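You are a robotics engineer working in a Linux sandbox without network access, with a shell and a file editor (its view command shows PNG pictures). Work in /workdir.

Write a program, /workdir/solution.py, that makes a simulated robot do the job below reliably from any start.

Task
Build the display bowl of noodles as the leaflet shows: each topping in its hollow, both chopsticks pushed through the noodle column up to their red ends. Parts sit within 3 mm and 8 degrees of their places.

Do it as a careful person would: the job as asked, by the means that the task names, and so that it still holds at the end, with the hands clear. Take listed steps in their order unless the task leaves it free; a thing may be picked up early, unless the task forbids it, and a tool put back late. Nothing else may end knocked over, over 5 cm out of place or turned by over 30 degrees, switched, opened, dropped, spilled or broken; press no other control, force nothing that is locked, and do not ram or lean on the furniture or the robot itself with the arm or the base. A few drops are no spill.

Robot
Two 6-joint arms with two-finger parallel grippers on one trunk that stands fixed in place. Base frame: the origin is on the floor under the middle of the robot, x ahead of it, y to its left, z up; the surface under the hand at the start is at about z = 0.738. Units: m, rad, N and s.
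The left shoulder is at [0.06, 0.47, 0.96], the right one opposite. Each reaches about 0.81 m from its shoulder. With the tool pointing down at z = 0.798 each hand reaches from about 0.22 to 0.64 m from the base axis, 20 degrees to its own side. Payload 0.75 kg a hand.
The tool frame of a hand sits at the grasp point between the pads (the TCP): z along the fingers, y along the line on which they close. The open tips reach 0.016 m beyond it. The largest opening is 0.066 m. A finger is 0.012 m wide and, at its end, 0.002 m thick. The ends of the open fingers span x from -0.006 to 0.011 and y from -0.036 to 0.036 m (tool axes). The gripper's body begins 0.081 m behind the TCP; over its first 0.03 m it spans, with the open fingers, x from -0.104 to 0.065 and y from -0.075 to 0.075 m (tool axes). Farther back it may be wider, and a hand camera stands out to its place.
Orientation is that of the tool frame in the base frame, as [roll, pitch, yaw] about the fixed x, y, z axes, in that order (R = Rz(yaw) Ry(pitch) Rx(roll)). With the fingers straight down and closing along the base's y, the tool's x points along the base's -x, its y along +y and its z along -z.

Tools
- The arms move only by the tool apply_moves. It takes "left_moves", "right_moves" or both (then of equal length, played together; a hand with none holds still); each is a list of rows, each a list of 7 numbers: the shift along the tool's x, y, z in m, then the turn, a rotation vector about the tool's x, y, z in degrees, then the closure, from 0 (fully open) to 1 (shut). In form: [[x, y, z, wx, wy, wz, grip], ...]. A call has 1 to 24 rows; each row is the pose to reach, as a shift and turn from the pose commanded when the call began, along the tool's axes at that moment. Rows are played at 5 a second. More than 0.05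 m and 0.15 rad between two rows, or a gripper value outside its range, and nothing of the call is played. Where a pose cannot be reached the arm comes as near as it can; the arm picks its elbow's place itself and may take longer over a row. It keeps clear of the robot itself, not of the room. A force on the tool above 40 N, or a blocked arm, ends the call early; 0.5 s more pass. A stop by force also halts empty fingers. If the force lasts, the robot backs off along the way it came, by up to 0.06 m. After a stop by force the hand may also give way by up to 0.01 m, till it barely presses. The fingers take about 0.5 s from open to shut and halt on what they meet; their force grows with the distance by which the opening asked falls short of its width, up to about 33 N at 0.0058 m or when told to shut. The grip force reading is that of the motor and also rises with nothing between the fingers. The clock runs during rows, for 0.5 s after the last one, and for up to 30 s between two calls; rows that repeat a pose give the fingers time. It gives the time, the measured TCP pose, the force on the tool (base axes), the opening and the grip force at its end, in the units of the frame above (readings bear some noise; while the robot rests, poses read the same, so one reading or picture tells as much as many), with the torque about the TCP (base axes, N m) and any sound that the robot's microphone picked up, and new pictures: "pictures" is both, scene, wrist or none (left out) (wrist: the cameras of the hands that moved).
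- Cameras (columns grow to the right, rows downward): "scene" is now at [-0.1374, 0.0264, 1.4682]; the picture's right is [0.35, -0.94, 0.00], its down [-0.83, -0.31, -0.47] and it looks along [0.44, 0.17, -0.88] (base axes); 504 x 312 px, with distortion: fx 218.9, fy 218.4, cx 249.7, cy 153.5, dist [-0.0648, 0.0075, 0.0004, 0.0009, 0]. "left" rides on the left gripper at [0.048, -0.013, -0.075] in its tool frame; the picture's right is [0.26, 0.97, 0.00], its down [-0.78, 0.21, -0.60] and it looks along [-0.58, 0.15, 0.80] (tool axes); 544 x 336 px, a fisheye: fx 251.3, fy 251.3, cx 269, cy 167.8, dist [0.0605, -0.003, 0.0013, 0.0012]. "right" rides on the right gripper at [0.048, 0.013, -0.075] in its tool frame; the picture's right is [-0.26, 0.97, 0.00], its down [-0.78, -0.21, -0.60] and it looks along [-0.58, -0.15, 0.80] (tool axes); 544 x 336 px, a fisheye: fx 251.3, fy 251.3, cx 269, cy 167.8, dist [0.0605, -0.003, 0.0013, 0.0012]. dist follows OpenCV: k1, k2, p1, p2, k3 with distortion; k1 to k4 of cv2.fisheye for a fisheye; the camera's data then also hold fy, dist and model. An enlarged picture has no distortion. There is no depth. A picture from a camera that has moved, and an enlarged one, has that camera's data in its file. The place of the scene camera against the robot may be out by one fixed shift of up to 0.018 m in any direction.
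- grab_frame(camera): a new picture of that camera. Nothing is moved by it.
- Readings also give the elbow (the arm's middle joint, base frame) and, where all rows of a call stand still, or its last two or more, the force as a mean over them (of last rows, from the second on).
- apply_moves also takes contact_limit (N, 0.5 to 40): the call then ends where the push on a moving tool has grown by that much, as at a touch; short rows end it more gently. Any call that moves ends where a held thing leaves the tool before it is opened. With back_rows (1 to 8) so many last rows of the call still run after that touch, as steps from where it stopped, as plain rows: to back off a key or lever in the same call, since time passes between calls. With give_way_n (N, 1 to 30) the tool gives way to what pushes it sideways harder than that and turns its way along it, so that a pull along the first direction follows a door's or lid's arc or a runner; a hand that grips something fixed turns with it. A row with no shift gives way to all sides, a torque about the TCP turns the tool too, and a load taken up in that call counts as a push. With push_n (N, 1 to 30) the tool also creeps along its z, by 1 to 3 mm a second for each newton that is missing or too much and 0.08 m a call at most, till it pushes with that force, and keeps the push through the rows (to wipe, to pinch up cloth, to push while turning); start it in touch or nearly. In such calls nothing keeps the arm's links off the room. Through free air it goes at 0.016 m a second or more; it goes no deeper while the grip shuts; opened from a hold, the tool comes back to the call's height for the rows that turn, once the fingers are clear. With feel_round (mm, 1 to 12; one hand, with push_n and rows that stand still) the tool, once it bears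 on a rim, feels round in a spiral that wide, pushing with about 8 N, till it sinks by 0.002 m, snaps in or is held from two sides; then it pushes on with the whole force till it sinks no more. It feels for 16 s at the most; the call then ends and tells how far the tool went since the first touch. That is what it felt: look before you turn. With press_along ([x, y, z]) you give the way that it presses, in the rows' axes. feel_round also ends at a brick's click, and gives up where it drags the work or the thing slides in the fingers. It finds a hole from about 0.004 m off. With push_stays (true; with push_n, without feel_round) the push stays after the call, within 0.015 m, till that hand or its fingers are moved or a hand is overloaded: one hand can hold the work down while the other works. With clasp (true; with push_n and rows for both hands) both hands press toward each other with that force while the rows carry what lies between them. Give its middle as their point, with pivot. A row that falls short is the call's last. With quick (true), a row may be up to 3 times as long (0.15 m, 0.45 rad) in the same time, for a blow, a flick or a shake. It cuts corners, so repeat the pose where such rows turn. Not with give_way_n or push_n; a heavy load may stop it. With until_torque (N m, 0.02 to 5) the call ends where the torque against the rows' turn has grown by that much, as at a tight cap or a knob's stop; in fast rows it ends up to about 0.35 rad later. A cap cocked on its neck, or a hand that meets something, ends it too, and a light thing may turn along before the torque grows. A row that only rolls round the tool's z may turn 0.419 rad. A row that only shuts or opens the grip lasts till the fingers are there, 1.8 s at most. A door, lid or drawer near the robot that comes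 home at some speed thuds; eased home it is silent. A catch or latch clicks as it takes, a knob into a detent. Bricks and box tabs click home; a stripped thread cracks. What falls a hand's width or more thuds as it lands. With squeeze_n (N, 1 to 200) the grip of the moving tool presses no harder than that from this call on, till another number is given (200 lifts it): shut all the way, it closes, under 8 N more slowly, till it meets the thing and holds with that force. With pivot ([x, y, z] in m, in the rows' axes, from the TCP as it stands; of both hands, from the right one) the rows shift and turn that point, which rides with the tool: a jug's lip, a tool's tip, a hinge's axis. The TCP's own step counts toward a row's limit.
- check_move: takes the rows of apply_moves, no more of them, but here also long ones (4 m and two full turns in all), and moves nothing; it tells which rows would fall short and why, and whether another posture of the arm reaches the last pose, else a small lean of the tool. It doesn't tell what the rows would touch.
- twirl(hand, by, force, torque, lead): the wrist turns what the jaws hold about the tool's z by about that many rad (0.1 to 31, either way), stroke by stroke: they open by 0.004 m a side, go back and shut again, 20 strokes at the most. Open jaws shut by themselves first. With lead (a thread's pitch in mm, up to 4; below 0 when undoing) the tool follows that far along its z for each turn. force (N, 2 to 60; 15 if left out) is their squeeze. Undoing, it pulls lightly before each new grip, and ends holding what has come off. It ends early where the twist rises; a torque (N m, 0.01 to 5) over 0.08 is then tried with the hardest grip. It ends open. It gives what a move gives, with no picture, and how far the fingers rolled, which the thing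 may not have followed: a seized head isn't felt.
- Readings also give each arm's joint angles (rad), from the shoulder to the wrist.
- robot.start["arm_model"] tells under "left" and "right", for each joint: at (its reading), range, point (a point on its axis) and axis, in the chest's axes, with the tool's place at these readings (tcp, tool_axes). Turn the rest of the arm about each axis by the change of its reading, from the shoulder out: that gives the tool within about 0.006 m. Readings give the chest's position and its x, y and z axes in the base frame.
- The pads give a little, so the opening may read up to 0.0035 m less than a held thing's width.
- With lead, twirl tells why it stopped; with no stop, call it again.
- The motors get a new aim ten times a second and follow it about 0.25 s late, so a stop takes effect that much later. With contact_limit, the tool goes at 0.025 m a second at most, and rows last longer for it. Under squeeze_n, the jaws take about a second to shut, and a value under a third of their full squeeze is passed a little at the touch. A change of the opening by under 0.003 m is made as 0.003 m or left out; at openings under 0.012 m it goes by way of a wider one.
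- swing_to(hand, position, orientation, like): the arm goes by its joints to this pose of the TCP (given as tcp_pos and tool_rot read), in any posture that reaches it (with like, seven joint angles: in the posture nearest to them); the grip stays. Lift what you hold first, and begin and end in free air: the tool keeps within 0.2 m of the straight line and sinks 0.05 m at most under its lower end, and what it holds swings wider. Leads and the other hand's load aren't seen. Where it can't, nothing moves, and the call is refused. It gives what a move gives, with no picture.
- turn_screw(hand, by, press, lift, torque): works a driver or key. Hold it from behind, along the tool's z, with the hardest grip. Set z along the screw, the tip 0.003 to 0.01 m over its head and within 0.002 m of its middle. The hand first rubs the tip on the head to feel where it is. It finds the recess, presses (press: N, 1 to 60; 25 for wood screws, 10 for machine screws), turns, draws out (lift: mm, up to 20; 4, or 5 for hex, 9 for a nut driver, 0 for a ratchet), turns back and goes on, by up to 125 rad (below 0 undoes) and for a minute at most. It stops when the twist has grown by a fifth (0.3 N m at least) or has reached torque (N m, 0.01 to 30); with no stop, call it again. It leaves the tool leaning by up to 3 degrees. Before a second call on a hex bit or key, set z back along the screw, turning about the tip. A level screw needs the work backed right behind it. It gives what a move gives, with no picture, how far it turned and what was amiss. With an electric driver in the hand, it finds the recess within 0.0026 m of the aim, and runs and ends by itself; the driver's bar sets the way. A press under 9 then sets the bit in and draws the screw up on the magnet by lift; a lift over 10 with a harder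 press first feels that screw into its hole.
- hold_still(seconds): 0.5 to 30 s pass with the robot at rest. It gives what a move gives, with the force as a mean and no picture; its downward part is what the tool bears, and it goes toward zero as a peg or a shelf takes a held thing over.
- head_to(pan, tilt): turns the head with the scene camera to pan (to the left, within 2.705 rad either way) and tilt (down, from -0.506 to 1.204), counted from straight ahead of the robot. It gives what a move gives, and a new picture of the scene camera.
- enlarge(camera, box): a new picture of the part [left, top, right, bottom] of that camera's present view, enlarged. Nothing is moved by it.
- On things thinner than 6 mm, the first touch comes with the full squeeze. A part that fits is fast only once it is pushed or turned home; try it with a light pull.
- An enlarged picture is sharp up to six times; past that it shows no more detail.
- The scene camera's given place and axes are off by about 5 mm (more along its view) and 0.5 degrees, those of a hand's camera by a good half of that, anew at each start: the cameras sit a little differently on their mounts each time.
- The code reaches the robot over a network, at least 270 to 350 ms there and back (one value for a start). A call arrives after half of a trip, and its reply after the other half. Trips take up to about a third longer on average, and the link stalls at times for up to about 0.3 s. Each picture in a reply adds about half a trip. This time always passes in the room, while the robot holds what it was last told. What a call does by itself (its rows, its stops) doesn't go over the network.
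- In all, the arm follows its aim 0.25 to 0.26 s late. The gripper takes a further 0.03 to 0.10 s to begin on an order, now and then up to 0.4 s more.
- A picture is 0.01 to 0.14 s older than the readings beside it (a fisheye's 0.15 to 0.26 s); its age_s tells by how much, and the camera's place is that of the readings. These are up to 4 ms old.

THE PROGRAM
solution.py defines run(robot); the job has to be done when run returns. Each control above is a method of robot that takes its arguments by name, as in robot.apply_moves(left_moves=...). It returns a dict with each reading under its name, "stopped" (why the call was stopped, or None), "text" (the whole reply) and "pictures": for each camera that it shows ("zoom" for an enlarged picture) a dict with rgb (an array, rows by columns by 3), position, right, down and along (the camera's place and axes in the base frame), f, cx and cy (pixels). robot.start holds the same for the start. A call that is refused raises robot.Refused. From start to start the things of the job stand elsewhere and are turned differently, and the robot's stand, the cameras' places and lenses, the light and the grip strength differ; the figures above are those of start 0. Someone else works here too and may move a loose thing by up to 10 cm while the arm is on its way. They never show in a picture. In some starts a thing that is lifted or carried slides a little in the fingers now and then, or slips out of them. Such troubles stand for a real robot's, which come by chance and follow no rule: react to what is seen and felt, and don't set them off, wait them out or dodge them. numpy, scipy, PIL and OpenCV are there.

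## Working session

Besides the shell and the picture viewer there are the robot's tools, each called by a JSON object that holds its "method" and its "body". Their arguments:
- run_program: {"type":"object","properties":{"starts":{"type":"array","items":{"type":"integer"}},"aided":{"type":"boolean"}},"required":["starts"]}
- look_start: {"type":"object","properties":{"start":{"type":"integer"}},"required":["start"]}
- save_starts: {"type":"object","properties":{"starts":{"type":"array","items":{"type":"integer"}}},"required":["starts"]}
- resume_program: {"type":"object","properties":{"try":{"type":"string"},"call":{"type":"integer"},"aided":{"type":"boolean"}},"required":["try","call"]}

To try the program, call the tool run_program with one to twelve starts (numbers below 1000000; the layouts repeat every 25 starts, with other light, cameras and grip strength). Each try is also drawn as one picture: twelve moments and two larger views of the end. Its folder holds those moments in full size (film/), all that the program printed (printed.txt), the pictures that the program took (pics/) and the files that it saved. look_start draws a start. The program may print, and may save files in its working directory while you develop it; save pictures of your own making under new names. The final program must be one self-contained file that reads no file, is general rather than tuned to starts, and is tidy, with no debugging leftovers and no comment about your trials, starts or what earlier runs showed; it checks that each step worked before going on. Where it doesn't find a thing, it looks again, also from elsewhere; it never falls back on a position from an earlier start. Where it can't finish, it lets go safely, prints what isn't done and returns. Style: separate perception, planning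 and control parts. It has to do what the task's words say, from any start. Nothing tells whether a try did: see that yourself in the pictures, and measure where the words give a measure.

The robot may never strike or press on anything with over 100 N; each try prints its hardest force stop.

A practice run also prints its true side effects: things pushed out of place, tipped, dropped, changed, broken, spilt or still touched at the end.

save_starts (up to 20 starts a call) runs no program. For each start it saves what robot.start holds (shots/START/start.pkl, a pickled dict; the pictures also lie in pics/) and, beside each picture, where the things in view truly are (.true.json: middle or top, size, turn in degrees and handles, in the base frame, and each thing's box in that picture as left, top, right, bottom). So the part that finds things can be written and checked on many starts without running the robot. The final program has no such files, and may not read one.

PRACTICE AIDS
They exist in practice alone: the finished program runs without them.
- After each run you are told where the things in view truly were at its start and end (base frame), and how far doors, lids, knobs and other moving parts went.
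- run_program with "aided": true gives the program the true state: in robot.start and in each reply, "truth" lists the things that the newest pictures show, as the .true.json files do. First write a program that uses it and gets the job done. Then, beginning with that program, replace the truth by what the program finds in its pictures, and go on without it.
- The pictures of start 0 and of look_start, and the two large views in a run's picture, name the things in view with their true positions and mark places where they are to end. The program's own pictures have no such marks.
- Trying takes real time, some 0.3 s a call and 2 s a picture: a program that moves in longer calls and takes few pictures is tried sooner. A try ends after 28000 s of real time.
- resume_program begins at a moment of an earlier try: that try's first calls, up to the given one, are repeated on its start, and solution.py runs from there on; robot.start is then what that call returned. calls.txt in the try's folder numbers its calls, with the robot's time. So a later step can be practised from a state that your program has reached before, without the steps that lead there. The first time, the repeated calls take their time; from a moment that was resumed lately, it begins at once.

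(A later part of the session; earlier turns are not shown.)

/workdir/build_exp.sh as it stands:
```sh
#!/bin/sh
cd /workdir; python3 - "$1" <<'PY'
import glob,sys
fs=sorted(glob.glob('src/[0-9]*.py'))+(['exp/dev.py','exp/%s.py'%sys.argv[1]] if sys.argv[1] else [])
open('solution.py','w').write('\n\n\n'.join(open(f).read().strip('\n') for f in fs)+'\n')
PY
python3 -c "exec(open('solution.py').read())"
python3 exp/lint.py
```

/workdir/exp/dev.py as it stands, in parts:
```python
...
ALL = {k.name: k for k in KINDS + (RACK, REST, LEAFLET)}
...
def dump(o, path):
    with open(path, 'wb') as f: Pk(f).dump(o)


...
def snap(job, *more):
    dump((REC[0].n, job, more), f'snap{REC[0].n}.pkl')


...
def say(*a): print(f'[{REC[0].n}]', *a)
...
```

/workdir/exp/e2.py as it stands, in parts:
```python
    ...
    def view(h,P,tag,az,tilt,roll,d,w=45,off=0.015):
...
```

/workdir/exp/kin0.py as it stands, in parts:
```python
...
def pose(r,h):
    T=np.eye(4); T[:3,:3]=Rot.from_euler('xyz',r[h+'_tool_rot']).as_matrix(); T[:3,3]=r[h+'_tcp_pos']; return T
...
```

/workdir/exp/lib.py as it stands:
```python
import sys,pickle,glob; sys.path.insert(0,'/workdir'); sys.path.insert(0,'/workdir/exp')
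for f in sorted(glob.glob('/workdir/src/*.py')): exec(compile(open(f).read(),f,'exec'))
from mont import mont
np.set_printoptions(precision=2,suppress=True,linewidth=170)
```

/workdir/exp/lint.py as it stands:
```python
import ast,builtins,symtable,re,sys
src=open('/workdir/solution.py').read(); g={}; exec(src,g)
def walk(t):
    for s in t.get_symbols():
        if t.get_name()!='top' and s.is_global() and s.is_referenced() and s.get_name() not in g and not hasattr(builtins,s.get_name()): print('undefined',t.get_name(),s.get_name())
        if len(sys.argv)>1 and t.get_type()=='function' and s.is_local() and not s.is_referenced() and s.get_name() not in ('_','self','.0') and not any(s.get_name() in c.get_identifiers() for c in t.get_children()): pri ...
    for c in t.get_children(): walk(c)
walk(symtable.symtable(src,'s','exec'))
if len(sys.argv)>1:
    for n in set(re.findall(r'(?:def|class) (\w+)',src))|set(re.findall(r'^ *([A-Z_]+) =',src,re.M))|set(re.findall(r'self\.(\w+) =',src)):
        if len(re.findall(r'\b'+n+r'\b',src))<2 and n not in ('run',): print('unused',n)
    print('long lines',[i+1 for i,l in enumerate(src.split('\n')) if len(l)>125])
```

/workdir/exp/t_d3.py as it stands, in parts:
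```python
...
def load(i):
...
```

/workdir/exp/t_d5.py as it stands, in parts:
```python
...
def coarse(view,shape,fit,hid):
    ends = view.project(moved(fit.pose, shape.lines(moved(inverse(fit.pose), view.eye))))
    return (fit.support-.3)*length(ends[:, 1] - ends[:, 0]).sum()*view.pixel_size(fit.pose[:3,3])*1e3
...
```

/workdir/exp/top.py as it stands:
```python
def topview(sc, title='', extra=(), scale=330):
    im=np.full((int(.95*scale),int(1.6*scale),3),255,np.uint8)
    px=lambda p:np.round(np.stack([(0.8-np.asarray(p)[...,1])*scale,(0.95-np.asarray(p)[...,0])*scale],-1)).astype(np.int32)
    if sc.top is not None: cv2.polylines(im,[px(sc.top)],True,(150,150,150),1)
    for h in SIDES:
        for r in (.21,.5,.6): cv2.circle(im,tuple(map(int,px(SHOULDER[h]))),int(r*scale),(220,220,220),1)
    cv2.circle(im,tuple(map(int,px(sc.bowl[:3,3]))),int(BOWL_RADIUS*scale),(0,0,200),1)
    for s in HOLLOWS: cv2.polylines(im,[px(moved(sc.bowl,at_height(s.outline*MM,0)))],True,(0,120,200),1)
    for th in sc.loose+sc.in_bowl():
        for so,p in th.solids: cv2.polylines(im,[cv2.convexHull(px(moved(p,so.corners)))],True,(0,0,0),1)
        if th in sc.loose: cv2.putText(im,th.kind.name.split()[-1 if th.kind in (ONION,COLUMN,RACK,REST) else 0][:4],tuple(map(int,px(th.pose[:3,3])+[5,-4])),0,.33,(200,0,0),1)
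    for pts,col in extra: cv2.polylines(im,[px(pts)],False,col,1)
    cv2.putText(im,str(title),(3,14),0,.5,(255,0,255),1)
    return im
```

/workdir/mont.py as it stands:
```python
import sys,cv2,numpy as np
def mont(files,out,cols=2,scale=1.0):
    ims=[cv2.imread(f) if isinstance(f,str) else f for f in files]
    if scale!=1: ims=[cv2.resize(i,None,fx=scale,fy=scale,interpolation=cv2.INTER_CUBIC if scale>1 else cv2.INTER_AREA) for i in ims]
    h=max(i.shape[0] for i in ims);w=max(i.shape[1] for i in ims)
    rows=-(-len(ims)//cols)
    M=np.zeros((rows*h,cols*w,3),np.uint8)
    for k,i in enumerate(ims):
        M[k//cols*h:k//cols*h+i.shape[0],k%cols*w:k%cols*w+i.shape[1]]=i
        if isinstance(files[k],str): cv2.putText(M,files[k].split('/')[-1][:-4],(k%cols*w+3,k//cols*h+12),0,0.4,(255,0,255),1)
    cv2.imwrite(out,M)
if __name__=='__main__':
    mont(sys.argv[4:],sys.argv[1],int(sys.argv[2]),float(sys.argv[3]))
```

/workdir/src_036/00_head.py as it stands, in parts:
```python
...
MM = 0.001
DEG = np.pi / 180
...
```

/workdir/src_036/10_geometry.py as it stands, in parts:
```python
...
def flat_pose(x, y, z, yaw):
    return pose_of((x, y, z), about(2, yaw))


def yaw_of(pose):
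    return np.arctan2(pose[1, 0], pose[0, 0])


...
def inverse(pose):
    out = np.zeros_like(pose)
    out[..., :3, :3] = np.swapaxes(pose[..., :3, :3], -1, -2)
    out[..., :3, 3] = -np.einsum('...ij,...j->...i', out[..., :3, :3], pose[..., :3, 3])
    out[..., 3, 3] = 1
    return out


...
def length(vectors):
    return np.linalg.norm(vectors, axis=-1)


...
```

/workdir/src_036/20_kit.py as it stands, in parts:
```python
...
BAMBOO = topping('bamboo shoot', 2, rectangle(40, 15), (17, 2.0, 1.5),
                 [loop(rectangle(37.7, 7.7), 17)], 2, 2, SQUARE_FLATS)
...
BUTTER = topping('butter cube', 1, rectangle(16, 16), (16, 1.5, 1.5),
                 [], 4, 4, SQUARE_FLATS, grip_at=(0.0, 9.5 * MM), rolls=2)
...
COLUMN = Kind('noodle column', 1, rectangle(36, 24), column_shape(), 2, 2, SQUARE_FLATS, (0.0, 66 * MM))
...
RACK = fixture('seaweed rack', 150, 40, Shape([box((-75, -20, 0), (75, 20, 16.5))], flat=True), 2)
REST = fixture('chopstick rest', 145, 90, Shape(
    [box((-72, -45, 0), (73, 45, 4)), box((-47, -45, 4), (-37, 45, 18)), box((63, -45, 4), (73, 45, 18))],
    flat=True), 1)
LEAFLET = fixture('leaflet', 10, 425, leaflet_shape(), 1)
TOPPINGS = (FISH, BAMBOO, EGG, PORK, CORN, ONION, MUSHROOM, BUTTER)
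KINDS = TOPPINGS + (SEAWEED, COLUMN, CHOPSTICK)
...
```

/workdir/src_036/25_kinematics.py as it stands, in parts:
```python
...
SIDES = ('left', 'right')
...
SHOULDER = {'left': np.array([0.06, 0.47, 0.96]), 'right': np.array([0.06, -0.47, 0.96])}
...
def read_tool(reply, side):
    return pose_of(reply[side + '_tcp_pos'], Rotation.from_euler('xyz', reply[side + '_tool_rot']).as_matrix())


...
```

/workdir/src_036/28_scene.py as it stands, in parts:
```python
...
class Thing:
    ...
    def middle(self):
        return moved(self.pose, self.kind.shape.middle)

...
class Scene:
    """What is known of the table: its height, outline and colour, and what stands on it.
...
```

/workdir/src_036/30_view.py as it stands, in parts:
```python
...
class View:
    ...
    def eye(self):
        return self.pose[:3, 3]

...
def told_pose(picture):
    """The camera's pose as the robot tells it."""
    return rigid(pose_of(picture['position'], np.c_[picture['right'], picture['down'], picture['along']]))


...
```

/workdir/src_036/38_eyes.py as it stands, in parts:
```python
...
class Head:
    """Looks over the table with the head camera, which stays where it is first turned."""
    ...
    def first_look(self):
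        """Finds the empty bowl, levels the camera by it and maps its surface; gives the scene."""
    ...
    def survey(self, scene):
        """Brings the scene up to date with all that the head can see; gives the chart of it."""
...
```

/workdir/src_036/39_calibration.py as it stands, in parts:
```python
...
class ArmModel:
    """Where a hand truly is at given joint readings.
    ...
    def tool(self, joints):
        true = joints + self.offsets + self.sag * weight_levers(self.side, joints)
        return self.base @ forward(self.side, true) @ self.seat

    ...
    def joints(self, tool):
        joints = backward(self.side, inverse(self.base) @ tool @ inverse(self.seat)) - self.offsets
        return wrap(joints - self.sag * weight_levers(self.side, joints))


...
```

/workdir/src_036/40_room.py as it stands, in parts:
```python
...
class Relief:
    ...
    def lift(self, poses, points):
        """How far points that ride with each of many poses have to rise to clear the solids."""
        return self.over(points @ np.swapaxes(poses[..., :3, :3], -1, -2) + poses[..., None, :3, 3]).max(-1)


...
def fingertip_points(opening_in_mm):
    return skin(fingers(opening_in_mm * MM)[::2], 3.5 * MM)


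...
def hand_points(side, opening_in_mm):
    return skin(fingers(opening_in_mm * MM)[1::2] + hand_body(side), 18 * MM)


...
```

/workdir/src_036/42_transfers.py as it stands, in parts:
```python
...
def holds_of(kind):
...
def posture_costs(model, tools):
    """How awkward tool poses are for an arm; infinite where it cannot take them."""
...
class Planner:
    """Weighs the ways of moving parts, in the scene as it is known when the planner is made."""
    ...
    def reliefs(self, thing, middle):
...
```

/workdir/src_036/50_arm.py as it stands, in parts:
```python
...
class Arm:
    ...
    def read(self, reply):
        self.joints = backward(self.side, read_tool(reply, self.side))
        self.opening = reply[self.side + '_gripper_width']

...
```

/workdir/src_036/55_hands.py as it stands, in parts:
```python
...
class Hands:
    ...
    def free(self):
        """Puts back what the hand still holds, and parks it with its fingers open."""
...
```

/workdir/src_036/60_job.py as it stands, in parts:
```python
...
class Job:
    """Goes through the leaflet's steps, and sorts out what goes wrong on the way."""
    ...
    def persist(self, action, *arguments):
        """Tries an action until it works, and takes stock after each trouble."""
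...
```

```bash
cd /workdir && cat > exp/lay2.py <<'EOF'
exec(open('/workdir/exp/lib.py').read()); import time
exec(open('/workdir/exp/top.py').read())
LAY=pickle.load(open('/workdir/exp/layouts.pkl','rb')); ALL={k.name:k for k in KINDS+(RACK,REST,LEAFLET)}
log=pickle.load(open('/workdir/runs/010_start0/log.pkl','rb')); st=log[0][2]
models={h:ArmModel(h,inverse(read_tool(st,h))@told_pose(st['pictures'][h])) for h in SIDES}
del log
EXTRA={20:[('egg half',.664,.118,-7),('sweetcorn',.553,-.043,138)],24:[('egg half',.622,.091,-70)],21:[('fish cake',.6,.1,0)],
 69:[('fish cake',.216,.222,-43),('fish cake',.583,.262,6),('sweetcorn',.222,.148,149),('butter cube',.589,.15,77)]}
TB={20:(.477,.151),21:(.403,.105),24:(.439,.097),69:(.415,.16)}
def scene_of(s):
    d=LAY[s]; sc=Scene(d['table'],d['bowl'].copy(),d['top'],loose=[Thing(ALL[n],p.copy()) for n,p in d['loose']])
    for n,x,y,a in EXTRA.get(s,[]):
        o=sc.bowl[:2,3]-TB[s]; sc.loose.append(Thing(ALL[n],flat_pose(x+o[0],y+o[1],sc.table,a*DEG)))
    return sc
def pitch(t): return round(np.arcsin(t.hold.tool[2,0])/DEG)
EOF
cat > exp/t_r1.py <<'EOF'
exec(open('/workdir/exp/lay2.py').read())
ims=[]
for s,kind in ((20,BAMBOO),(69,BUTTER)):
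    sc=scene_of(s); sc.bowl=flat_pose(.35,.03,sc.bowl[2,3],-82*DEG)
    th=max([t for t in sc.loose if t.kind is kind],key=lambda t:t.pose[0,3])
    if s==69: sc.loose=[t for t in sc.loose if t is th or t.kind not in TOPPINGS]
    else: sc.loose=[t for t in sc.loose if t.kind is not COLUMN]
    ims.append(topview(sc,s))
    P=Planner(sc,models); holds=holds_of(kind)
    print(s,th.pose[:3,3].round(3),yaw_of(th.pose)/DEG,[ (length((th.middle-SHOULDER[h])[:2]).round(3), round(np.arctan2(*(th.middle-SHOULDER[h])[1::-1])/DEG)) for h in SIDES])
    for side in SIDES:
        m=models[side]
        for k,h in enumerate(holds):
            t=(th.pose@h.tool)[None]
            if t[0,2,2]>-0.2: continue
            pc=posture_costs(m,t)[0]
            if not np.isfinite(pc): continue
            op=round(h.width/MM)+9
            coarse,*fine=P.reliefs(th,th.middle)
            print(' ',side,k,'w',round(h.width/MM),'tilt',round(np.arccos(-t[0,2,2])/DEG),'pc',round(pc,1),m.joints(t)[0],'hand',(coarse.lift(t,hand_points(side,op))/MM).round(),'tips',[round(r.lift(t,fingertip_points(op))[0]/MM) for r in fine])
mont(ims,'/tmp/a.png',2)
EOF
python3 exp/t_r1.py
```

```text
20 [ 0.69 -0.09  0.76] 103.62017606720711 [(np.float64(0.843), -42), (np.float64(0.735), 31)]
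  right 12 w 40 tilt 60 pc 7.1 [ 0.64  1.17  0.91 -1.44  0.35  1.64] hand [21.] tips [-3, -3, -3]
  right 60 w 40 tilt 60 pc 4.7 [ 0.64  1.17  0.91 -1.44  0.35 -1.5 ] hand [64.] tips [-3, -3, -3]
69 [0.59 0.16 0.74] 77.0 [(np.float64(0.611), -31), (np.float64(0.82), 50)]
  left 11 w 16 tilt 70 pc 7.7 [ 0.68  0.95  1.69 -2.53  0.79  2.84] hand [73.] tips [-3, -3, -3]
  left 12 w 16 tilt 60 pc 6.1 [ 0.66  0.88  1.66 -2.37  0.55  2.67] hand [53.] tips [-3, -3, -3]
  left 13 w 16 tilt 50 pc 4.7 [ 0.64  0.83  1.6  -1.92  0.33  2.22] hand [30.] tips [-8, -8, -8]
  left 14 w 16 tilt 40 pc 3.2 [ 0.62  0.83  1.49 -0.99  0.3   1.28] hand [3.] tips [-8, -8, -8]
  left 15 w 16 tilt 30 pc 1.6 [ 0.6   0.86  1.33 -0.39  0.49  0.68] hand [-31.] tips [-8, -8, -8]
  left 16 w 16 tilt 20 pc 0.8 [ 0.57  0.93  1.13 -0.17  0.76  0.45] hand [-34.] tips [-8, -8, -8]
  left 17 w 16 tilt 10 pc 0.3 [ 0.55  1.06  0.83 -0.06  1.09  0.35] hand [-36.] tips [-8, -8, -8]
  left 55 w 16 tilt 10 pc 0.1 [ 0.55  1.06  0.83 -0.06  1.09 -2.79] hand [-35.] tips [-8, -8, -8]
  left 56 w 16 tilt 20 pc 0.2 [ 0.57  0.93  1.13 -0.17  0.76 -2.69] hand [-32.] tips [-8, -8, -8]
  left 57 w 16 tilt 30 pc 0.6 [ 0.6   0.86  1.33 -0.39  0.49 -2.47] hand [-20.] tips [-8, -8, -8]
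  left 58 w 16 tilt 40 pc 1.7 [ 0.62  0.83  1.49 -0.99  0.3  -1.86] hand [8.] tips [-8, -8, -8]
  left 59 w 16 tilt 50 pc 2.7 [ 0.64  0.83  1.6  -1.92  0.33 -0.92] hand [36.] tips [-8, -8, -8]
  left 60 w 16 tilt 60 pc 3.7 [ 0.66  0.88  1.66 -2.37  0.55 -0.47] hand [67.] tips [-3, -3, -3]
  left 61 w 16 tilt 70 pc 4.9 [ 0.68  0.95  1.69 -2.53  0.79 -0.3 ] hand [84.] tips [-2, -2, -2]
  left 93 w 16 tilt 30 pc 3.2 [0.36 1.17 0.68 0.55 1.26 1.54] hand [3.] tips [-8, -8, -8]
  left 123 w 16 tilt 30 pc 4.2 [ 0.36  1.17  0.68  0.55  1.26 -1.6 ] hand [-2.] tips [-8, -8, -8]
```

View /tmp/a.png

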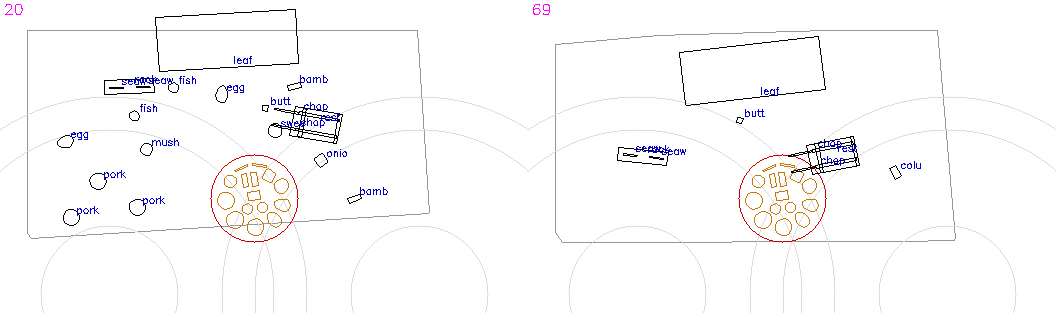

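```bash
cd /workdir && sed -n 95,241p src/36_table.py; sed -n 118,164p src/38_eyes.py
```

```text
        """The convex outline of a mask, on the table."""
        corners = cv2.approxPolyDP(cv2.convexHull(cv2.findNonZero(mask.astype(np.uint8))), 2.0, True)
        return self.place(corners[:, 0])[:, :2]


TONES = {
    FISH: (0.09, 0.0, 0.1), BAMBOO: (0.28, 0.58, 0.08), EGG: (0.1, 0.28, 0.1), PORK: (0.15, 0.15, -0.06),
    CORN: (0.27, 1.4, 0.04), ONION: (-0.33, 0.65, -0.28), MUSHROOM: (0.17, 0.14, -0.52), BUTTER: (0.06, 0.3, 0.26),
    SEAWEED: (0.0, 0.26, -1.1), COLUMN: (0.16, 0.72, 0.05), CHOPSTICK: (1.1, 0.35, -0.5),
    RACK: (0.17, 0.27, 0.07), REST: (0.23, 0.32, 0.05)}
FLAT_AXES = np.eye(3)[:2]
ON_TABLE = np.array([10 * MM, 10 * MM, 1 * MM, 0.3 * DEG, 0.3 * DEG, 20 * DEG])


def tone_likeness(kind, tones):
    wanted = np.float32(TONES[kind])
    off = (tones - wanted) / (np.float32([0.1, 0.11, 0.22]) + np.float32([0.2, 0.35, 0.1]) * length(wanted))
    return np.exp(-0.5 * (off ** 2).sum(-1))


def standing_poses(kind, height, step):
    """The poses in which a kind may stand, at the table's origin, with its rim moved by a step."""
    count = max(2, round(2 * np.pi / kind.looks * kind.radius / step))
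    return [flat_pose(0, 0, height + kind.rest, k * 2 * np.pi / kind.looks / count) for k in range(count)]


class Finder:
    """Finds things on the table: by their colour and outline first, and then by their edges."""

    def __init__(self, chart, scene):
        self.chart, self.scene = chart, scene
        board = [thing for thing in scene.loose if thing.kind is LEAFLET]
        self.shown = chart.valid & ~chart.shadow(scene.solids(scene.loose), 1)
        self.behind = chart.shadow(solids_of(board), 3)
        self.behind |= ~chart.within(scene.top, 40 * MM * chart.from_near)
        self.colours = np.maximum(chart.picture / chart.ground, 0)
        tone = relative_tone(self.colours)
        shade = (length(tone[..., :2]) < 0.06) & (tone[..., 2] > -0.7) & (tone[..., 2] < 0.03)
        self.filled = cv2.morphologyEx((~chart.bare & ~shade).astype(np.uint8), cv2.MORPH_CLOSE, disc(2)) > 0
        self.filled &= self.shown
        for thing in scene.loose:
            if thing not in board:
                self.account_for(thing)

    def account_for(self, thing):
        """Masks a known thing, but not the places in a holder where a missing part may be."""
        shadow = self.chart.shadow(thing.solids, 1)
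        held, slots = HOLDERS.get(thing.kind, (None, []))
        if held and self.scene.missing(held) > 0:
            shadow &= ~self.chart.shadow(solids_of(Thing(held, thing.pose @ slot) for slot in slots), 3)
        self.shown &= ~shadow
        self.filled &= self.shown

    def cells(self, points, shifts):
        cells = self.chart.cells(points + shifts[:, None])
        return np.clip(cells, 0, np.array(self.chart.SIZE) - 1) @ [1, self.chart.SIZE[0]]

    def look_at(self, kind, pose, shifts):
        """The mean tone of a kind at many shifts, and the shares of it that are filled and shown."""
        cells = self.cells(moved(pose, kind.shape.filling), shifts)
        shown = self.shown.ravel()[cells]
        count = np.maximum(shown.sum(1), 1)
        mean = np.einsum('sn,snk->sk', shown.astype(np.float32), self.colours.reshape(-1, 3)[cells]) / count[:, None]
        return relative_tone(mean) + self.scene.tone, self.filled.ravel()[cells].sum(1) / count, shown.mean(1)

    def likeness(self, kind, pose, shifts):
        """How well a kind's colour and outline suit the picture at many shifts."""
        tone, filled, shown = self.look_at(kind, pose, shifts)
        around = moved(pose, kind.shape.middle + at_height(ring(kind.shape.radius + 7 * MM), 0))
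        crowded = self.filled.ravel()[self.cells(around, shifts)].mean(1) * (kind in TOPPINGS)
        return tone_likeness(kind, tone) * filled ** 3 * np.clip(2.5 * shown - 0.9, 0, 1) * (1 - 0.9 * crowded)

    def candidates(self, kind, count):
        """The best fits, with their scores, near the spots that look most like a kind."""
        stride = int(np.clip(np.ptp(kind.outline, axis=0).min() / 6, 3, 8))
        chosen = self.filled & ~self.behind
        spots = self.chart.spots(chosen, stride)
        if not len(spots):
            return []
        eye = self.chart.view.eye
        poses = standing_poses(kind, self.scene.table, 9 * MM + kind.radius / 20)
        middles = [moved(pose, kind.shape.filling.mean(0) * [1, 1, 0.6]) for pose in poses]
        shifts = [eye + (spots - eye) * (eye[2] - at[2]) / (eye[2] - self.scene.table) - at for at in middles]
        scores = np.array([self.likeness(kind, *each) for each in zip(poses, shifts)])
        found = []
        while len(found) < count and scores.max() > 0.1:
            best, spot = np.unravel_index(scores.argmax(), scores.shape)
            near = length(spots - spots[spot]) < np.clip(1.2 * kind.radius, 20 * MM, 40 * MM)
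            likely = np.flatnonzero(scores[:, near].max(1) > 0.45 * scores[best, spot])
            starts = [shifted(poses[k], np.average(shifts[k][near], 0, scores[k, near] ** 8)) for k in likely]
            found.append(self.refined(kind, starts))
            covered = self.chart.shadow(found[-1][1].solids, 6)[::stride, ::stride][chosen[::stride, ::stride]]
            scores[:, near | covered] = 0
        return found

    def hinted(self, kind):
        """Fits where a holder has to stand for what it holds, or the other way round."""
        poses = []
        for (holder, (held, slots)), thing in itertools.product(HOLDERS.items(), self.scene.loose):
            if (kind, thing.kind) in ((holder, held), (held, holder)):
                poses += [thing.pose @ (slot if kind is held else inverse(slot)) for slot in slots]
        return [self.refined(kind, [pose]) for pose in poses]

    def refined(self, kind, starts):
        view, shape = self.chart.view, kind.shape
        hidden = self.scene.screen(Thing(kind, starts[0]), 30 * MM)
        if kind not in TOPPINGS:
            turns = [flat_pose(0, 0, 0, k * (3.3 * MM / kind.radius + 0.017)) for k in (-1, 0, 1)]
            middle = pose_of(shape.middle)
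            starts = [start @ middle @ each @ inverse(middle) for start in starts for each in turns]
        shifts = shift_grid(6 * MM + 0.25 * min(shape.radius, 50 * MM), 1.5 * MM, FLAT_AXES)
        fit = search_edges([view], shape, starts, shifts, 1.2 * MM, ON_TABLE, hidden, 2 if kind in TOPPINGS else 3)
        own = [(solid, fit.pose) for solid in shape.solids]
        around = self.chart.shadow(own, 7) & ~self.chart.shadow(own, 3) & self.shown
        clear = 1 - self.filled[around].sum() / (around.sum() + 1) * (kind in TOPPINGS)
        score = fit.support * self.likeness(kind, fit.pose, np.zeros((1, 3)))[0] ** 0.2 * (0.6 + 0.4 * clear)
        thing = Thing(kind, fit.pose)
        cleared = [each for each in self.scene.cleared if each.kind is kind]
        return score * all(length(each.middle - thing.middle) > 10 * MM for each in cleared), thing

    def find(self):
        """Adds the missing things to the scene: the tall and the large first, and the surest first."""
        holders, standing = (RACK, REST), (COLUMN, SEAWEED, CHOPSTICK)
        rounds = (standing, 0.5), (holders, 0.45), (TOPPINGS, 0.55), (KINDS, 0.45), (KINDS + holders, 0.36)
        for kinds, least in rounds:
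            found = [each for kind in kinds if self.scene.missing(kind) > 0
                     for each in self.candidates(kind, self.scene.missing(kind) + 4)]
            found += [(1.3 * score, thing) for kind in kinds if self.scene.missing(kind) > 0
                      for score, thing in self.hinted(kind)]
            for score, thing in sorted(found, key=lambda pair: -pair[0]):
                shadow = self.chart.shadow(thing.solids)
                if score > least and self.scene.missing(thing.kind) > 0 and self.filled[shadow].mean() > 0.3:
                    self.scene.loose.append(thing)
                    self.account_for(thing)


def update_scene(scene, chart):
    """Strikes the things that a chart shows to be gone, adds those that it shows, and notes what stays unseen."""
    kept = [thing for thing in scene.loose if thing.kind is LEAFLET or not chart.shows_gone(thing)]
    scene.lost.update({thing.kind: thing.middle for thing in scene.loose if thing not in kept})
    scene.loose = kept[:]
    Finder(chart, scene).find()
    scene.doubtful += [thing for thing in scene.loose[len(kept):] if scene.mishaps and thing.kind in KINDS]
    columns, rows = np.clip(chart.cells(scene.unseen), 0, np.array(chart.SIZE) - 1).T
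    unseen = cv2.dilate(chart.bare.astype(np.uint8), disc(3))[rows, columns] == 0
    unseen &= np.min([thing.distance(scene.unseen) for thing in scene.loose], 0) > 12 * MM
    scene.unseen = scene.unseen[unseen & (length(scene.unseen[:, :2] - scene.bowl[:2, 3]) > BOWL_RADIUS - 15 * MM)]
        blockers = [Hull(moved(inverse(self.pose) @ pose, solid.corners)) for solid, pose in solids]
        return View(self.enlarged(box), self.pose, blockers)

    def first_look(self):
        """Finds the empty bowl, levels the camera by it and maps its surface; gives the scene."""
        for pan, tilt in ((0.0, 0.85), (0.0, 0.95), (0.2, 0.8), (-0.2, 0.8)):
            self.robot.head_to(pan=pan, tilt=tilt)
            self.robot.hold_still(seconds=0.5)
            whole = self.whole()
            rough = spot_empty_bowl(whole, 0.81).pose
            halves = [rough[:3, 3] + at_height(rectangle(0.16, 0.26) + [x, 0], 0) for x in (-0.05, 0.05)]
            views = [View(self.enlarged(box_around(whole, half, self.ASPECT, 60)), whole.pose) for half in halves]
            fit = fit_empty_bowl(views, rough)
            if fit.support > 0.3:
                break
        else:
            raise Trouble('the bowl is not to be seen')
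        self.noodles = Noodles(views, fit.pose)
        bowl = flat_pose(*fit.pose[:3, 3], yaw_of(fit.pose))
        self.pose = bowl @ inverse(fit.pose) @ whole.pose
        return Scene(bowl[2, 3] - SURFACE_HEIGHT, bowl)

    def table_view(self, whole, table):
        """A sharp view of all the table within the arms' reach."""
        tiles = []
        for near, far, side, high in ((0.17, 0.46, 0.66, 0.02), (0.42, 0.78, 0.62, 0.13)):
            pixels = whole.project(box_corners((near, -side, table), (far, side, table + high)))
            low, high = np.maximum(pixels.min(0), 0), np.minimum(pixels.max(0), whole.size)
            height = max(78, high[1] - low[1] - 10)
            width = height * self.ASPECT
            top = np.clip((low[1] + high[1] - height) / 2, 0, whole.size[1] - height)
            for left in np.linspace(low[0], high[0] - width, int(np.ceil((high[0] - low[0] - 8) / (width - 8)))):
                tiles.append(self.enlarged([int(left), int(top), int(left + width), int(top + height)]))
        return mosaic(whole, tiles)

    def track_bowl(self, view, scene, guess, reach, things=()):
        """Notes where a view shows the bowl, past some things; tells whether it does."""
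        fit = self.noodles.locate(view, guess, self.BOWL_LEEWAY, reach, replace(scene, bowl=guess).cover(view, things))
        if fit.support >= 25:
            scene.move_bowl(fit.pose)
        return fit.support >= 25

    def find_bowl(self, scene, whole=None):
        """Finds the bowl again, by its rim and then by its noodles."""
        whole = whole or self.whole()
        for reach in (0.0, 0.16):
            near = scene.bowl
```

```bash
cd /workdir && grep -v "apply_moves\|enlarge" runs/036_start69/calls.txt | head -16 | tr '\n' ';'; ls runs/036_start69/pics | grep -v zoom | grep png | head -18 | tr '\n' ' '; cat runs/036_start69/pics/830_zoom.json | tr -d ' \n'; echo; ls runs/036_start69/pics | head -14 | tr '\n' ' '; cat runs/036_start69/pics/001_scene.json | tr -d ' \n'; sed -n 1,40p src/30_view.py
```

```text
1 1.8 s swing_to;2 4.5 s swing_to;3 6.1 s head_to;4 7.6 s hold_still;5 8.0 s grab_frame;9 11.2 s grab_frame;31 77.4 s grab_frame;47 121.1 s grab_frame;169 405.0 s grab_frame;184 437.9 s grab_frame;195 461.1 s grab_frame;447 937.7 s grab_frame;457 945.4 s grab_frame;467 953.0 s grab_frame;477 960.5 s grab_frame;487 968.0 s grab_frame;000_left.png 000_right.png 000_scene.png 003_scene.png 005_scene.png 009_scene.png 037_scene.png 059_scene.png 200_scene.png 216_scene.png 227_scene.png 492_scene.png 502_scene.png 512_scene.png 522_scene.png 532_scene.png 542_scene.png 552_scene.png {"position":[-0.1147,0.0001,1.4876],"right":[0.0005,-1.0,0.0],"down":[-0.7518,-0.0004,-0.6594],"along":[0.6594,0.0003,-0.7518],"f":884.9,"cx":-173.1,"cy":229.9,"age_s":0.052}
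000_left.json 000_left.png 000_right.json 000_right.png 000_scene.json 000_scene.png 003_scene.json 003_scene.png 005_scene.json 005_scene.png 006_zoom.json 006_zoom.png 007_zoom.json 007_zoom.png # ======================================================================================
# Perception: pictures
# ======================================================================================

class View:
    """A picture with its lens, the camera's pose, and the solids that block its sight."""

    def __init__(self, picture, pose=None, blockers=()):
        self.rgb = picture['rgb']
        self.focal = np.array([picture['f'], picture.get('fy', picture['f'])])
        self.centre = np.array([picture['cx'], picture['cy']])
        self.lens = picture.get('model')
        self.dist = picture.get('dist')
        self.size = np.array(self.rgb.shape[1::-1])
        self.pose = told_pose(picture) if pose is None else pose
        self.blockers = list(blockers)
        self._smooth, self._edges = {}, {}

    def pixels(self, points):
        """Where points given in the camera's frame show."""
        x, y, z = np.moveaxis(points, -1, 0)
        k = self.dist
        if self.lens == 'fisheye':
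            off = np.hypot(x, y) + 1e-12
            angle = np.arctan2(off, z)
            gain = angle * np.polyval([k[3], k[2], k[1], k[0], 1], angle ** 2) / off
            return np.stack([x * gain, y * gain], -1) * self.focal + self.centre
        x, y = x / np.maximum(z, 1e-4), y / np.maximum(z, 1e-4)
        if self.lens == 'radial':
            square = np.minimum(x * x + y * y, 4.0)
            gain = np.polyval([k[4], k[1], k[0], 1], square)
            x, y = (x * gain + 2 * k[2] * x * y + k[3] * (square + 2 * x * x),
                    y * gain + 2 * k[3] * x * y + k[2] * (square + 2 * y * y))
        return np.stack([x, y], -1) * self.focal + self.centre

    def project(self, points):
        return self.pixels(moved(inverse(self.pose), points))

    def rays(self, pixels):
        """Unit rays through pixels of the head's camera, in its own frame."""cat: runs/036_start69/pics/001_scene.json: No such file or directory
```

```bash
cd /workdir && cat > exp/replay.py <<'EOF'
# replays head pictures of a final-build run
import json, os
class Pics:
    def __init__(s, run):
        s.fs=sorted(glob.glob(f'/workdir/runs/{run}/pics/*.png')); s.i=3
        s.start={'pictures':{n:s.load(f'/workdir/runs/{run}/pics/000_{n}.png') for n in ('left','right','scene')}}
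    def load(s,f):
        p=json.load(open(f[:-3]+'json')); p['rgb']=cv2.imread(f)[...,::-1].copy(); return p
    def seek(s,n): s.i=[int(os.path.basename(f).split('_')[0]) for f in s.fs].index(n)
    def next(s,name):
        f=s.fs[s.i]; s.i+=1; assert name in f,(name,f); return {'pictures':{name:s.load(f)}}
    def head_to(s,**k): return s.next('scene')
    def hold_still(s,**k): return {}
    def grab_frame(s,**k): return s.next('scene')
    def enlarge(s,**k): return s.next('zoom')
def show(sc): print('  bowl',sc.bowl[:2,3].round(3),[(t.kind.name[:7],*(t.middle[:2]*1e3).round().astype(int).tolist()) for t in sc.loose])
EOF
cat > exp/t_r2.py <<'EOF'
exec(open('/workdir/exp/lib.py').read()); exec(open('/workdir/exp/replay.py').read())
r=Pics('036_start69'); h=Head(r); sc=h.first_look(); ch=h.survey(sc); show(sc)
cv2.imwrite('/tmp/m0.png',ch.view.rgb[...,::-1])
r.seek(492); sc.mishaps.append(np.eye(4)); ch=h.survey(sc); show(sc); print([t.kind.name for t in sc.doubtful])
cv2.imwrite('/tmp/m1.png',ch.view.rgb[...,::-1]); print(ch.view.rgb.shape)
EOF
python3 exp/t_r2.py; sed -n 47,100p runs/036_start69/calls.txt | tr '\n' ';' | sed 's/apply_moves/m/g'; ls runs/036_start69/pics/*.png | sed -n 22,50p | xargs -n1 basename | tr '\n' ' '
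```

```text
  bowl [0.41 0.17] [('leaflet', 736, 122), ('seaweed', 472, 413), ('chopsti', 450, -95), ('chopsti', 499, -86), ('seaweed', 481, 492), ('noodle ', 430, -312), ('seaweed', 477, 453), ('chopsti', 481, -123), ('spring ', 318, -162), ('egg hal', 315, 492), ('pork sl', 238, 663), ('egg hal', 394, 642), ('pork sl', 232, 389), ('mushroo', 388, 567), ('bamboo ', 331, -38), ('bamboo ', 244, -57), ('pork sl', 220, 526)]
47 121.1 s grab_frame;48 121.6 s enlarge;49 126.8 s m;50 130.7 s m;51 131.1 s enlarge;52 136.7 s m;53 137.0 s enlarge;54 142.4 s m;55 146.3 s m;56 149.7 s m;57 153.0 s m;58 153.3 s enlarge;59 159.2 s m;60 162.5 s m;61 167.0 s m;62 167.4 s enlarge;63 173.5 s m;64 173.9 s enlarge;65 177.5 s m;66 177.9 s enlarge;67 182.3 s m;68 185.8 s m;69 189.1 s m;70 189.5 s enlarge;71 193.8 s m;72 196.7 s m;73 197.1 s enlarge;74 202.3 s m;75 206.6 s m;76 206.9 s enlarge;77 212.4 s m;78 216.1 s m;79 219.6 s m;80 223.1 s m;81 223.4 s enlarge;82 227.7 s m;83 228.1 s enlarge;84 233.1 s m;85 236.6 s m;86 240.8 s m;87 241.2 s enlarge;88 246.7 s m;89 248.2 s m;90 251.8 s m;91 255.5 s m;92 255.9 s enlarge;93 258.6 s m;94 260.2 s m;95 261.4 s m;96 262.5 s m;97 263.6 s m;98 265.3 s m;99 269.6 s m;100 273.8 s m;038_zoom.png 042_zoom.png 043_zoom.png 048_zoom.png 051_zoom.png 055_zoom.png 059_scene.png 060_zoom.png 064_zoom.png 066_zoom.png 073_zoom.png 078_zoom.png 081_zoom.png 083_zoom.png 088_zoom.png 092_zoom.png 095_zoom.png 101_zoom.png 104_zoom.png 109_zoom.png 115_zoom.png 125_zoom.png 136_zoom.png 144_zoom.png 155_zoom.png 161_zoom.png 171_zoom.png 179_zoom.png 200_scene.png [ WARN:0@19.326] global loadsave.cpp:1063 imwrite_ Unsupported depth image for selected encoder is fallbacked to CV_8U.
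Traceback (most recent call last):
  File "/workdir/exp/t_r2.py", line 4, in <module>
    r.seek(492); sc.mishaps.append(np.eye(4)); ch=h.survey(sc); show(sc); print([t.kind.name for t in sc.doubtful])
                                                  ~~~~~~~~^^^^
  File "/workdir/src/38_eyes.py", line 178, in survey
    self.find_bowl(scene, whole)
    ~~~~~~~~~~~~~~^^^^^^^^^^^^^^
  File "/workdir/src/38_eyes.py", line 172, in find_bowl
    raise Trouble('the bowl is not to be seen')
Trouble: the bowl is not to be seen
```

```bash
cd /workdir && cat > exp/x13.py <<'EOF'
# calibrate + search only; dumps the scene
def experiment(robot):
    job = Job(robot)
    for side in SIDES:
        job.persist(job.hands.calibrate, side)
    snap(job)
    job.persist(job.search)
    job.hands.free()
    dump(job.scene, 'scene.pkl')
    say([(t.kind.name[:7], *(t.middle[:2] * 1e3).round().astype(int).tolist()) for t in job.scene.loose])
EOF
./build_exp.sh x13; sed -n 100,116p exp/dev.py
```

```text
    r = _ft(view, scene, home); say(f'  threaded {r.support:.2f}', r1(step_between(home, r.pose) * U6)); drawn(view, [(CHOPSTICK.shape, r.pose)], 'threaded'); return r
spy(Arm, 'read', lambda r, arm, reply: setattr(arm, 'reply', {k: v for k, v in reply.items() if k != 'pictures'}))
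spy(Arm, 'play', lambda r, arm, *a, **k: r and say('  CUT', r))
_update = update_scene
def update_scene(scene, chart, **k):
    keep('chart', _light(chart.view), scene); _update(scene, chart, **k); say('  missing', [k.name for k in TONES if scene.missing(k)], len(scene.unseen), rss())
    drawn(chart.view, [(t.kind.shape, t.pose) for t in scene.loose], 'chart')
_ff = find_fallen
def find_fallen(views, suspect, scene):
    t0 = time.process_time(); r = _ff(views, suspect, scene); t = Thing(suspect.kind, r.pose)
    say(f'  fallen {r.support:.2f} tilt {tilt_of(r.pose) / DEG:.0f} lean {length(lean_of(r.pose)) / DEG:.0f}', r1(t.middle * 1e3), 'low', round((t.corners[:, 2].min() - scene.table) * 1e3, 1), f'views {len(views)} cpu {time.process_time() - t0:.0f}')
    for k, view in enumerate(views): drawn(view, [(suspect.kind.shape, r.pose)], f'fallen{k}')
    keep('fallen', [_light(v) for v in views], suspect, scene); return r
spy(Spotter, 'suspect', lambda r, s, k: say(f'  suspect {k.name} {r[0]:.2f}', r[1] and r1(r[1].middle * 1e3)))


def before(cls, name, first):
```

{"method": "run_program", "body": {"starts": [69], "aided": true}}

```text
start 69: the program ran to its end; ended at 249 s after 89 calls; force stops 0; side effects: none; picture: runs/038_start69/film.png
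truly, at the start (base frame, m): red display bowl middle [0.415, 0.16, 0.78], turned -86.0 degrees; plastic pork slice middle [0.225, 0.516, 0.745], turned -86.0 degrees; plastic pork slice middle [0.236, 0.38, 0.745], turned 88.0 degrees; plastic pork slice middle [0.244, 0.653, 0.745], turned 23.0 degrees; plastic egg half middle [0.32, 0.482, 0.746], turned -44.0 degrees; plastic egg half middle [0.4, 0.631, 0.746], turned -3.0 degrees; plastic fish cake middle [0.216, 0.222, 0.745], turned -43.0 degrees; plastic fish cake middle [0.583, 0.262, 0.745], turned 6.0 degrees; plastic mushroom middle [0.392, 0.555, 0.748], turned 71.0 degrees; plastic sweetcorn heap middle [0.222, 0.148, 0.745], turned 149.0 degrees; plastic spring onion heap middle [0.319, -0.169, 0.745], turned 149.0 degrees; plastic bamboo shoot middle [0.247, -0.065, 0.746], turned -12.0 degrees; plastic bamboo shoot middle [0.334, -0.047, 0.746], turned -19.0 degrees; plastic seaweed sheet middle [0.477, 0.403, 0.775], turned -97.0 degrees; plastic seaweed sheet middle [0.486, 0.483, 0.775], turned -97.0 degrees; plastic noodle column middle [0.43, -0.319, 0.803], turned -149.0 degrees
truly, at the end (base frame, m): red display bowl middle [0.415, 0.16, 0.78], turned -86.0 degrees; plastic pork slice middle [0.225, 0.516, 0.745], turned -86.0 degrees; plastic pork slice middle [0.236, 0.38, 0.745], turned 88.0 degrees; plastic pork slice middle [0.244, 0.653, 0.745], turned 23.0 degrees; plastic egg half middle [0.32, 0.482, 0.746], turned -44.0 degrees; plastic egg half middle [0.4, 0.631, 0.746], turned -3.0 degrees; plastic fish cake middle [0.216, 0.222, 0.745], turned -43.0 degrees; plastic fish cake middle [0.583, 0.262, 0.745], turned 6.0 degrees; plastic mushroom middle [0.392, 0.555,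 0.748], turned 71.0 degrees; plastic sweetcorn heap middle [0.222, 0.148, 0.745], turned 149.0 degrees; plastic spring onion heap middle [0.319, -0.169, 0.745], turned 149.0 degrees; plastic bamboo shoot middle [0.247, -0.065, 0.746], turned -12.0 degrees; plastic bamboo shoot middle [0.334, -0.047, 0.746], turned -19.0 degrees; plastic seaweed sheet middle [0.477, 0.403, 0.775], turned -97.0 degrees; plastic seaweed sheet middle [0.486, 0.483, 0.775], turned -97.0 degrees; plastic noodle column middle [0.43, -0.319, 0.803], turned -149.0 degrees
 calls 89 t 248.7 real 267
```

```bash
cd /workdir && cut -c1-900 runs/038_start69/trace.txt | tail -22; ls runs/038_start69 | tr '\n' ' '
```

```text
[70]   suspect butter cube 0.00 None
[70]   suspect butter cube 0.00 None
[70] INSPECT [0.2  0.66 0.74]
[73]   missing ['butter cube'] 294 [435, 373]
[73]   suspect butter cube 0.00 None
[73]   suspect butter cube 0.00 None
[73] INSPECT [0.4  0.05 0.74]
[76]   missing ['butter cube'] 280 [435, 367]
[76]   suspect butter cube 0.00 None
[76]   suspect butter cube 0.00 None
[76] INSPECT [ 0.51 -0.49  0.74]
[81]   missing ['butter cube'] 242 [435, 379]
[81]   suspect butter cube 0.00 None
[81]   suspect butter cube 0.00 None
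[81] INSPECT [ 0.71 -0.47  0.74]
[83]   missing ['butter cube'] 205 [435, 391]
[83]   suspect butter cube 0.00 None
[83]   suspect butter cube 0.00 None
[83] INSPECT [0.77 0.36 0.74]
[87]   missing [] 194 [435, 395]
[89] [('leaflet', 736, 122), ('seaweed', 472, 413), ('chopsti', 450, -95), ('chopsti', 499, -86), ('seaweed', 481, 492), ('noodle ', 430, -312), ('seaweed', 477, 453), ('chopsti', 481, -123), ('spring ', 318, -162), ('egg hal', 315, 492), ('pork sl', 238, 663), ('egg hal', 394, 642), ('pork sl', 232, 389), ('mushroo', 388, 567), ('bamboo ', 331, -38), ('bamboo ', 244, -57), ('pork sl', 220, 526), ('fish ca', 579, 273), ('fish ca', 213, 229), ('sweetco', 220, 155), ('butter ', 797, 334)]
real {'swing_to': (2, 4), 'head_to': (1, 3), 'hold_still': (1, 1), 'grab_framescene': (4, 4), 'enlargescene': (11, 11), 'apply_moves': (48, 168), 'enlargeleft': (13, 17), 'enlargeright': (9, 11)} cpu 48 rss [435, 170]
calls.txt d0016_chart.pkl d0051_chart.pkl d0053_chart.pkl d0058_chart.pkl d0062_chart.pkl d0064_chart.pkl d0066_chart.pkl d0070_chart.pkl d0073_chart.pkl d0076_chart.pkl d0081_chart.pkl d0083_chart.pkl d0087_chart.pkl film film.png log.pkl pics printed.txt scene.pkl snap48.pkl snap7.pkl solution.py trace.txt v0016_chart.jpg v0051_chart.jpg v0053_chart.jpg v0058_chart.jpg v0062_chart.jpg v0064_chart.jpg v0066_chart.jpg v0070_chart.jpg v0073_chart.jpg v0076_chart.jpg v0081_chart.jpg v0083_chart.jpg v0087_chart.jpg 
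```

```bash
cd /workdir && grep "INSPECT\|missing\|EXAM" runs/038_start69/trace.txt | cut -c1-110 | head -18; cd runs/038_start69; python3 ../../mont.py /tmp/a.png 3 0.8 v0051_chart.jpg v0053_chart.jpg v0058_chart.jpg v0062_chart.jpg v0064_chart.jpg v0087_chart.jpg; cd ../..; sed -n 1,94p src/36_table.py
```

```text
[16]   missing ['fish cake', 'sweetcorn', 'butter cube'] 962 [307, 272]
[48] INSPECT [0.58 0.21 0.74]
[51]   missing ['fish cake', 'sweetcorn', 'butter cube'] 747 [339, 335]
[51] INSPECT [0.54 0.09 0.74]
[53]   missing ['fish cake', 'sweetcorn', 'butter cube'] 655 [428, 385]
[53] INSPECT [ 0.5  -0.35  0.74]
[58]   missing ['fish cake', 'sweetcorn', 'butter cube'] 601 [435, 397]
[58] INSPECT [0.22 0.17 0.74]
[62]   missing ['butter cube'] 446 [435, 397]
[62] INSPECT [0.52 0.32 0.74]
[64]   missing ['butter cube'] 407 [435, 407]
[64] INSPECT [0.53 0.51 0.74]
[66]   missing ['butter cube'] 380 [435, 395]
[66] INSPECT [ 0.25 -0.5   0.74]
[70]   missing ['butter cube'] 337 [435, 373]
[70] INSPECT [0.2  0.66 0.74]
[73]   missing ['butter cube'] 294 [435, 373]
[73] INSPECT [0.4  0.05 0.74]
# ======================================================================================
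# Perception: the table and what lies on it
# ======================================================================================

def disc(radius):
    return cv2.getStructuringElement(cv2.MORPH_ELLIPSE, (2 * radius + 1, 2 * radius + 1))


def regions(mask, least):
    """The connected parts of a mask that have at least so many pixels."""
    _, labels, stats, _ = cv2.connectedComponentsWithStats(mask.astype(np.uint8), connectivity=4)
    return [labels == label for label in np.flatnonzero(stats[1:, cv2.CC_STAT_AREA] >= least) + 1]


def tone_of(colours):
    """Colours as red against green, green against blue, and lightness, all on a log scale."""
    red, green, blue = np.moveaxis(np.log(colours + 10), -1, 0)
    return np.stack([red - green, green - blue, (red + green) / 2], -1)


def relative_tone(shares):
    """The tone of colours that are given as shares of the table's colour."""
    return tone_of(150 * shares) - tone_of(np.full(3, 150, np.float32))


class TableMap:
    """A view laid flat on the table, a millimetre to the pixel, and where it shows bare table."""
    CORNER = np.array([0.16, -0.72])
    SIZE = (700, 1440)

    def __init__(self, view, height, surely_table, solids=(), from_near=False):
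        self.view, self.height, self.from_near = view, height, from_near
        pixels = self.mapped(view.project)
        self.picture = view.colours(pixels, 0.6, True)
        blocked = self.mapped(lambda points: view.blocked(points, 4 * MM))
        self.valid = view.framed(pixels) & (self.picture.max(-1) > 2) & (blocked == 0)
        light = np.log(cv2.GaussianBlur(self.picture, (0, 0), 1.0) + 20)
        slope = np.sqrt(sum((cv2.Sobel(light, -1, *way) ** 2).sum(-1) for way in ((1, 0), (0, 1)))) / 8
        tint = light - light.mean(-1, keepdims=True)
        sample = self.valid & self.within(surely_table) & ~self.shadow(solids, 5)
        if sample.sum() < 3000:
            raise Trouble('the table is not in view')
        self.sharp = slope > 0.012 + 3 * np.median(slope[sample])
        plain = self.valid & ~self.sharp
        plain &= light[..., 1] > np.median(light[sample & plain, 1]) - 0.45
        plain &= length(tint - np.median(tint[sample & plain], 0)) < 0.07
        plain = cv2.morphologyEx(plain.astype(np.uint8), cv2.MORPH_OPEN, disc(3))
        self.bare = np.any([np.zeros_like(sample)] + [each for each in regions(plain, 2000)
                                                      if (each & sample).sum() > 1000], 0)
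        weight = self.bare[::4, ::4, None].astype(np.float32)
        total = cv2.GaussianBlur(np.dstack([self.picture[::4, ::4] * weight, weight]), (0, 0), 14)
        total += 1e-4 * total.mean((0, 1)) + 1e-12
        self.ground = cv2.resize(total[..., :3] / total[..., 3:], self.SIZE)
        self.tone = tone_of(np.median(self.picture[self.bare], 0)) * [1, 1, 0]

    def place(self, cells):
        flat = self.CORNER + np.asarray(cells) * MM
        return np.concatenate([flat, np.full(flat.shape[:-1] + (1,), self.height)], -1)

    def spots(self, mask, stride):
        """The points of a mask's cells, taken at a stride."""
        return self.place(np.argwhere(mask[::stride, ::stride])[:, ::-1] * stride)

    def mapped(self, measure):
        """What a smooth measure of points comes to at each cell."""
        coarse = self.place(np.dstack(np.meshgrid(*(np.arange(1.5, size, 4) for size in self.SIZE))))
        return cv2.resize(measure(coarse).astype(np.float32), self.SIZE)

    def within(self, outline, margin=0.0):
        return self.mapped(lambda points: inside_by(outline, points)) > -margin

    def cells(self, points):
        """The cells at which the view shows points that lie above the table."""
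        eye = self.view.eye
        stretch = (self.height - eye[2]) / np.minimum(points[..., 2:] - eye[2], -MM)
        flat = eye[:2] + (points[..., :2] - eye[:2]) * stretch
        return np.clip(np.round((flat - self.CORNER) / MM), -4000, 4000).astype(np.int32)

    def shadow(self, solids, margin=0):
        """Where the view shows solids."""
        mask = np.zeros(self.valid.shape, np.uint8)
        for solid, pose in solids:
            outline = cv2.convexHull(self.cells(moved(pose, solid.corners)))
            cv2.fillConvexPoly(mask, outline, 1)
            if margin:
                cv2.polylines(mask, [outline], True, 1, 2 * margin)
        return mask > 0

    def shows_gone(self, thing):
        """Whether bare table shows where a thing is thought to be."""
        shadow = self.shadow(thing.solids)
        return self.bare[shadow].sum() > 0.3 * shadow.sum()

    def outline(self, mask):
```

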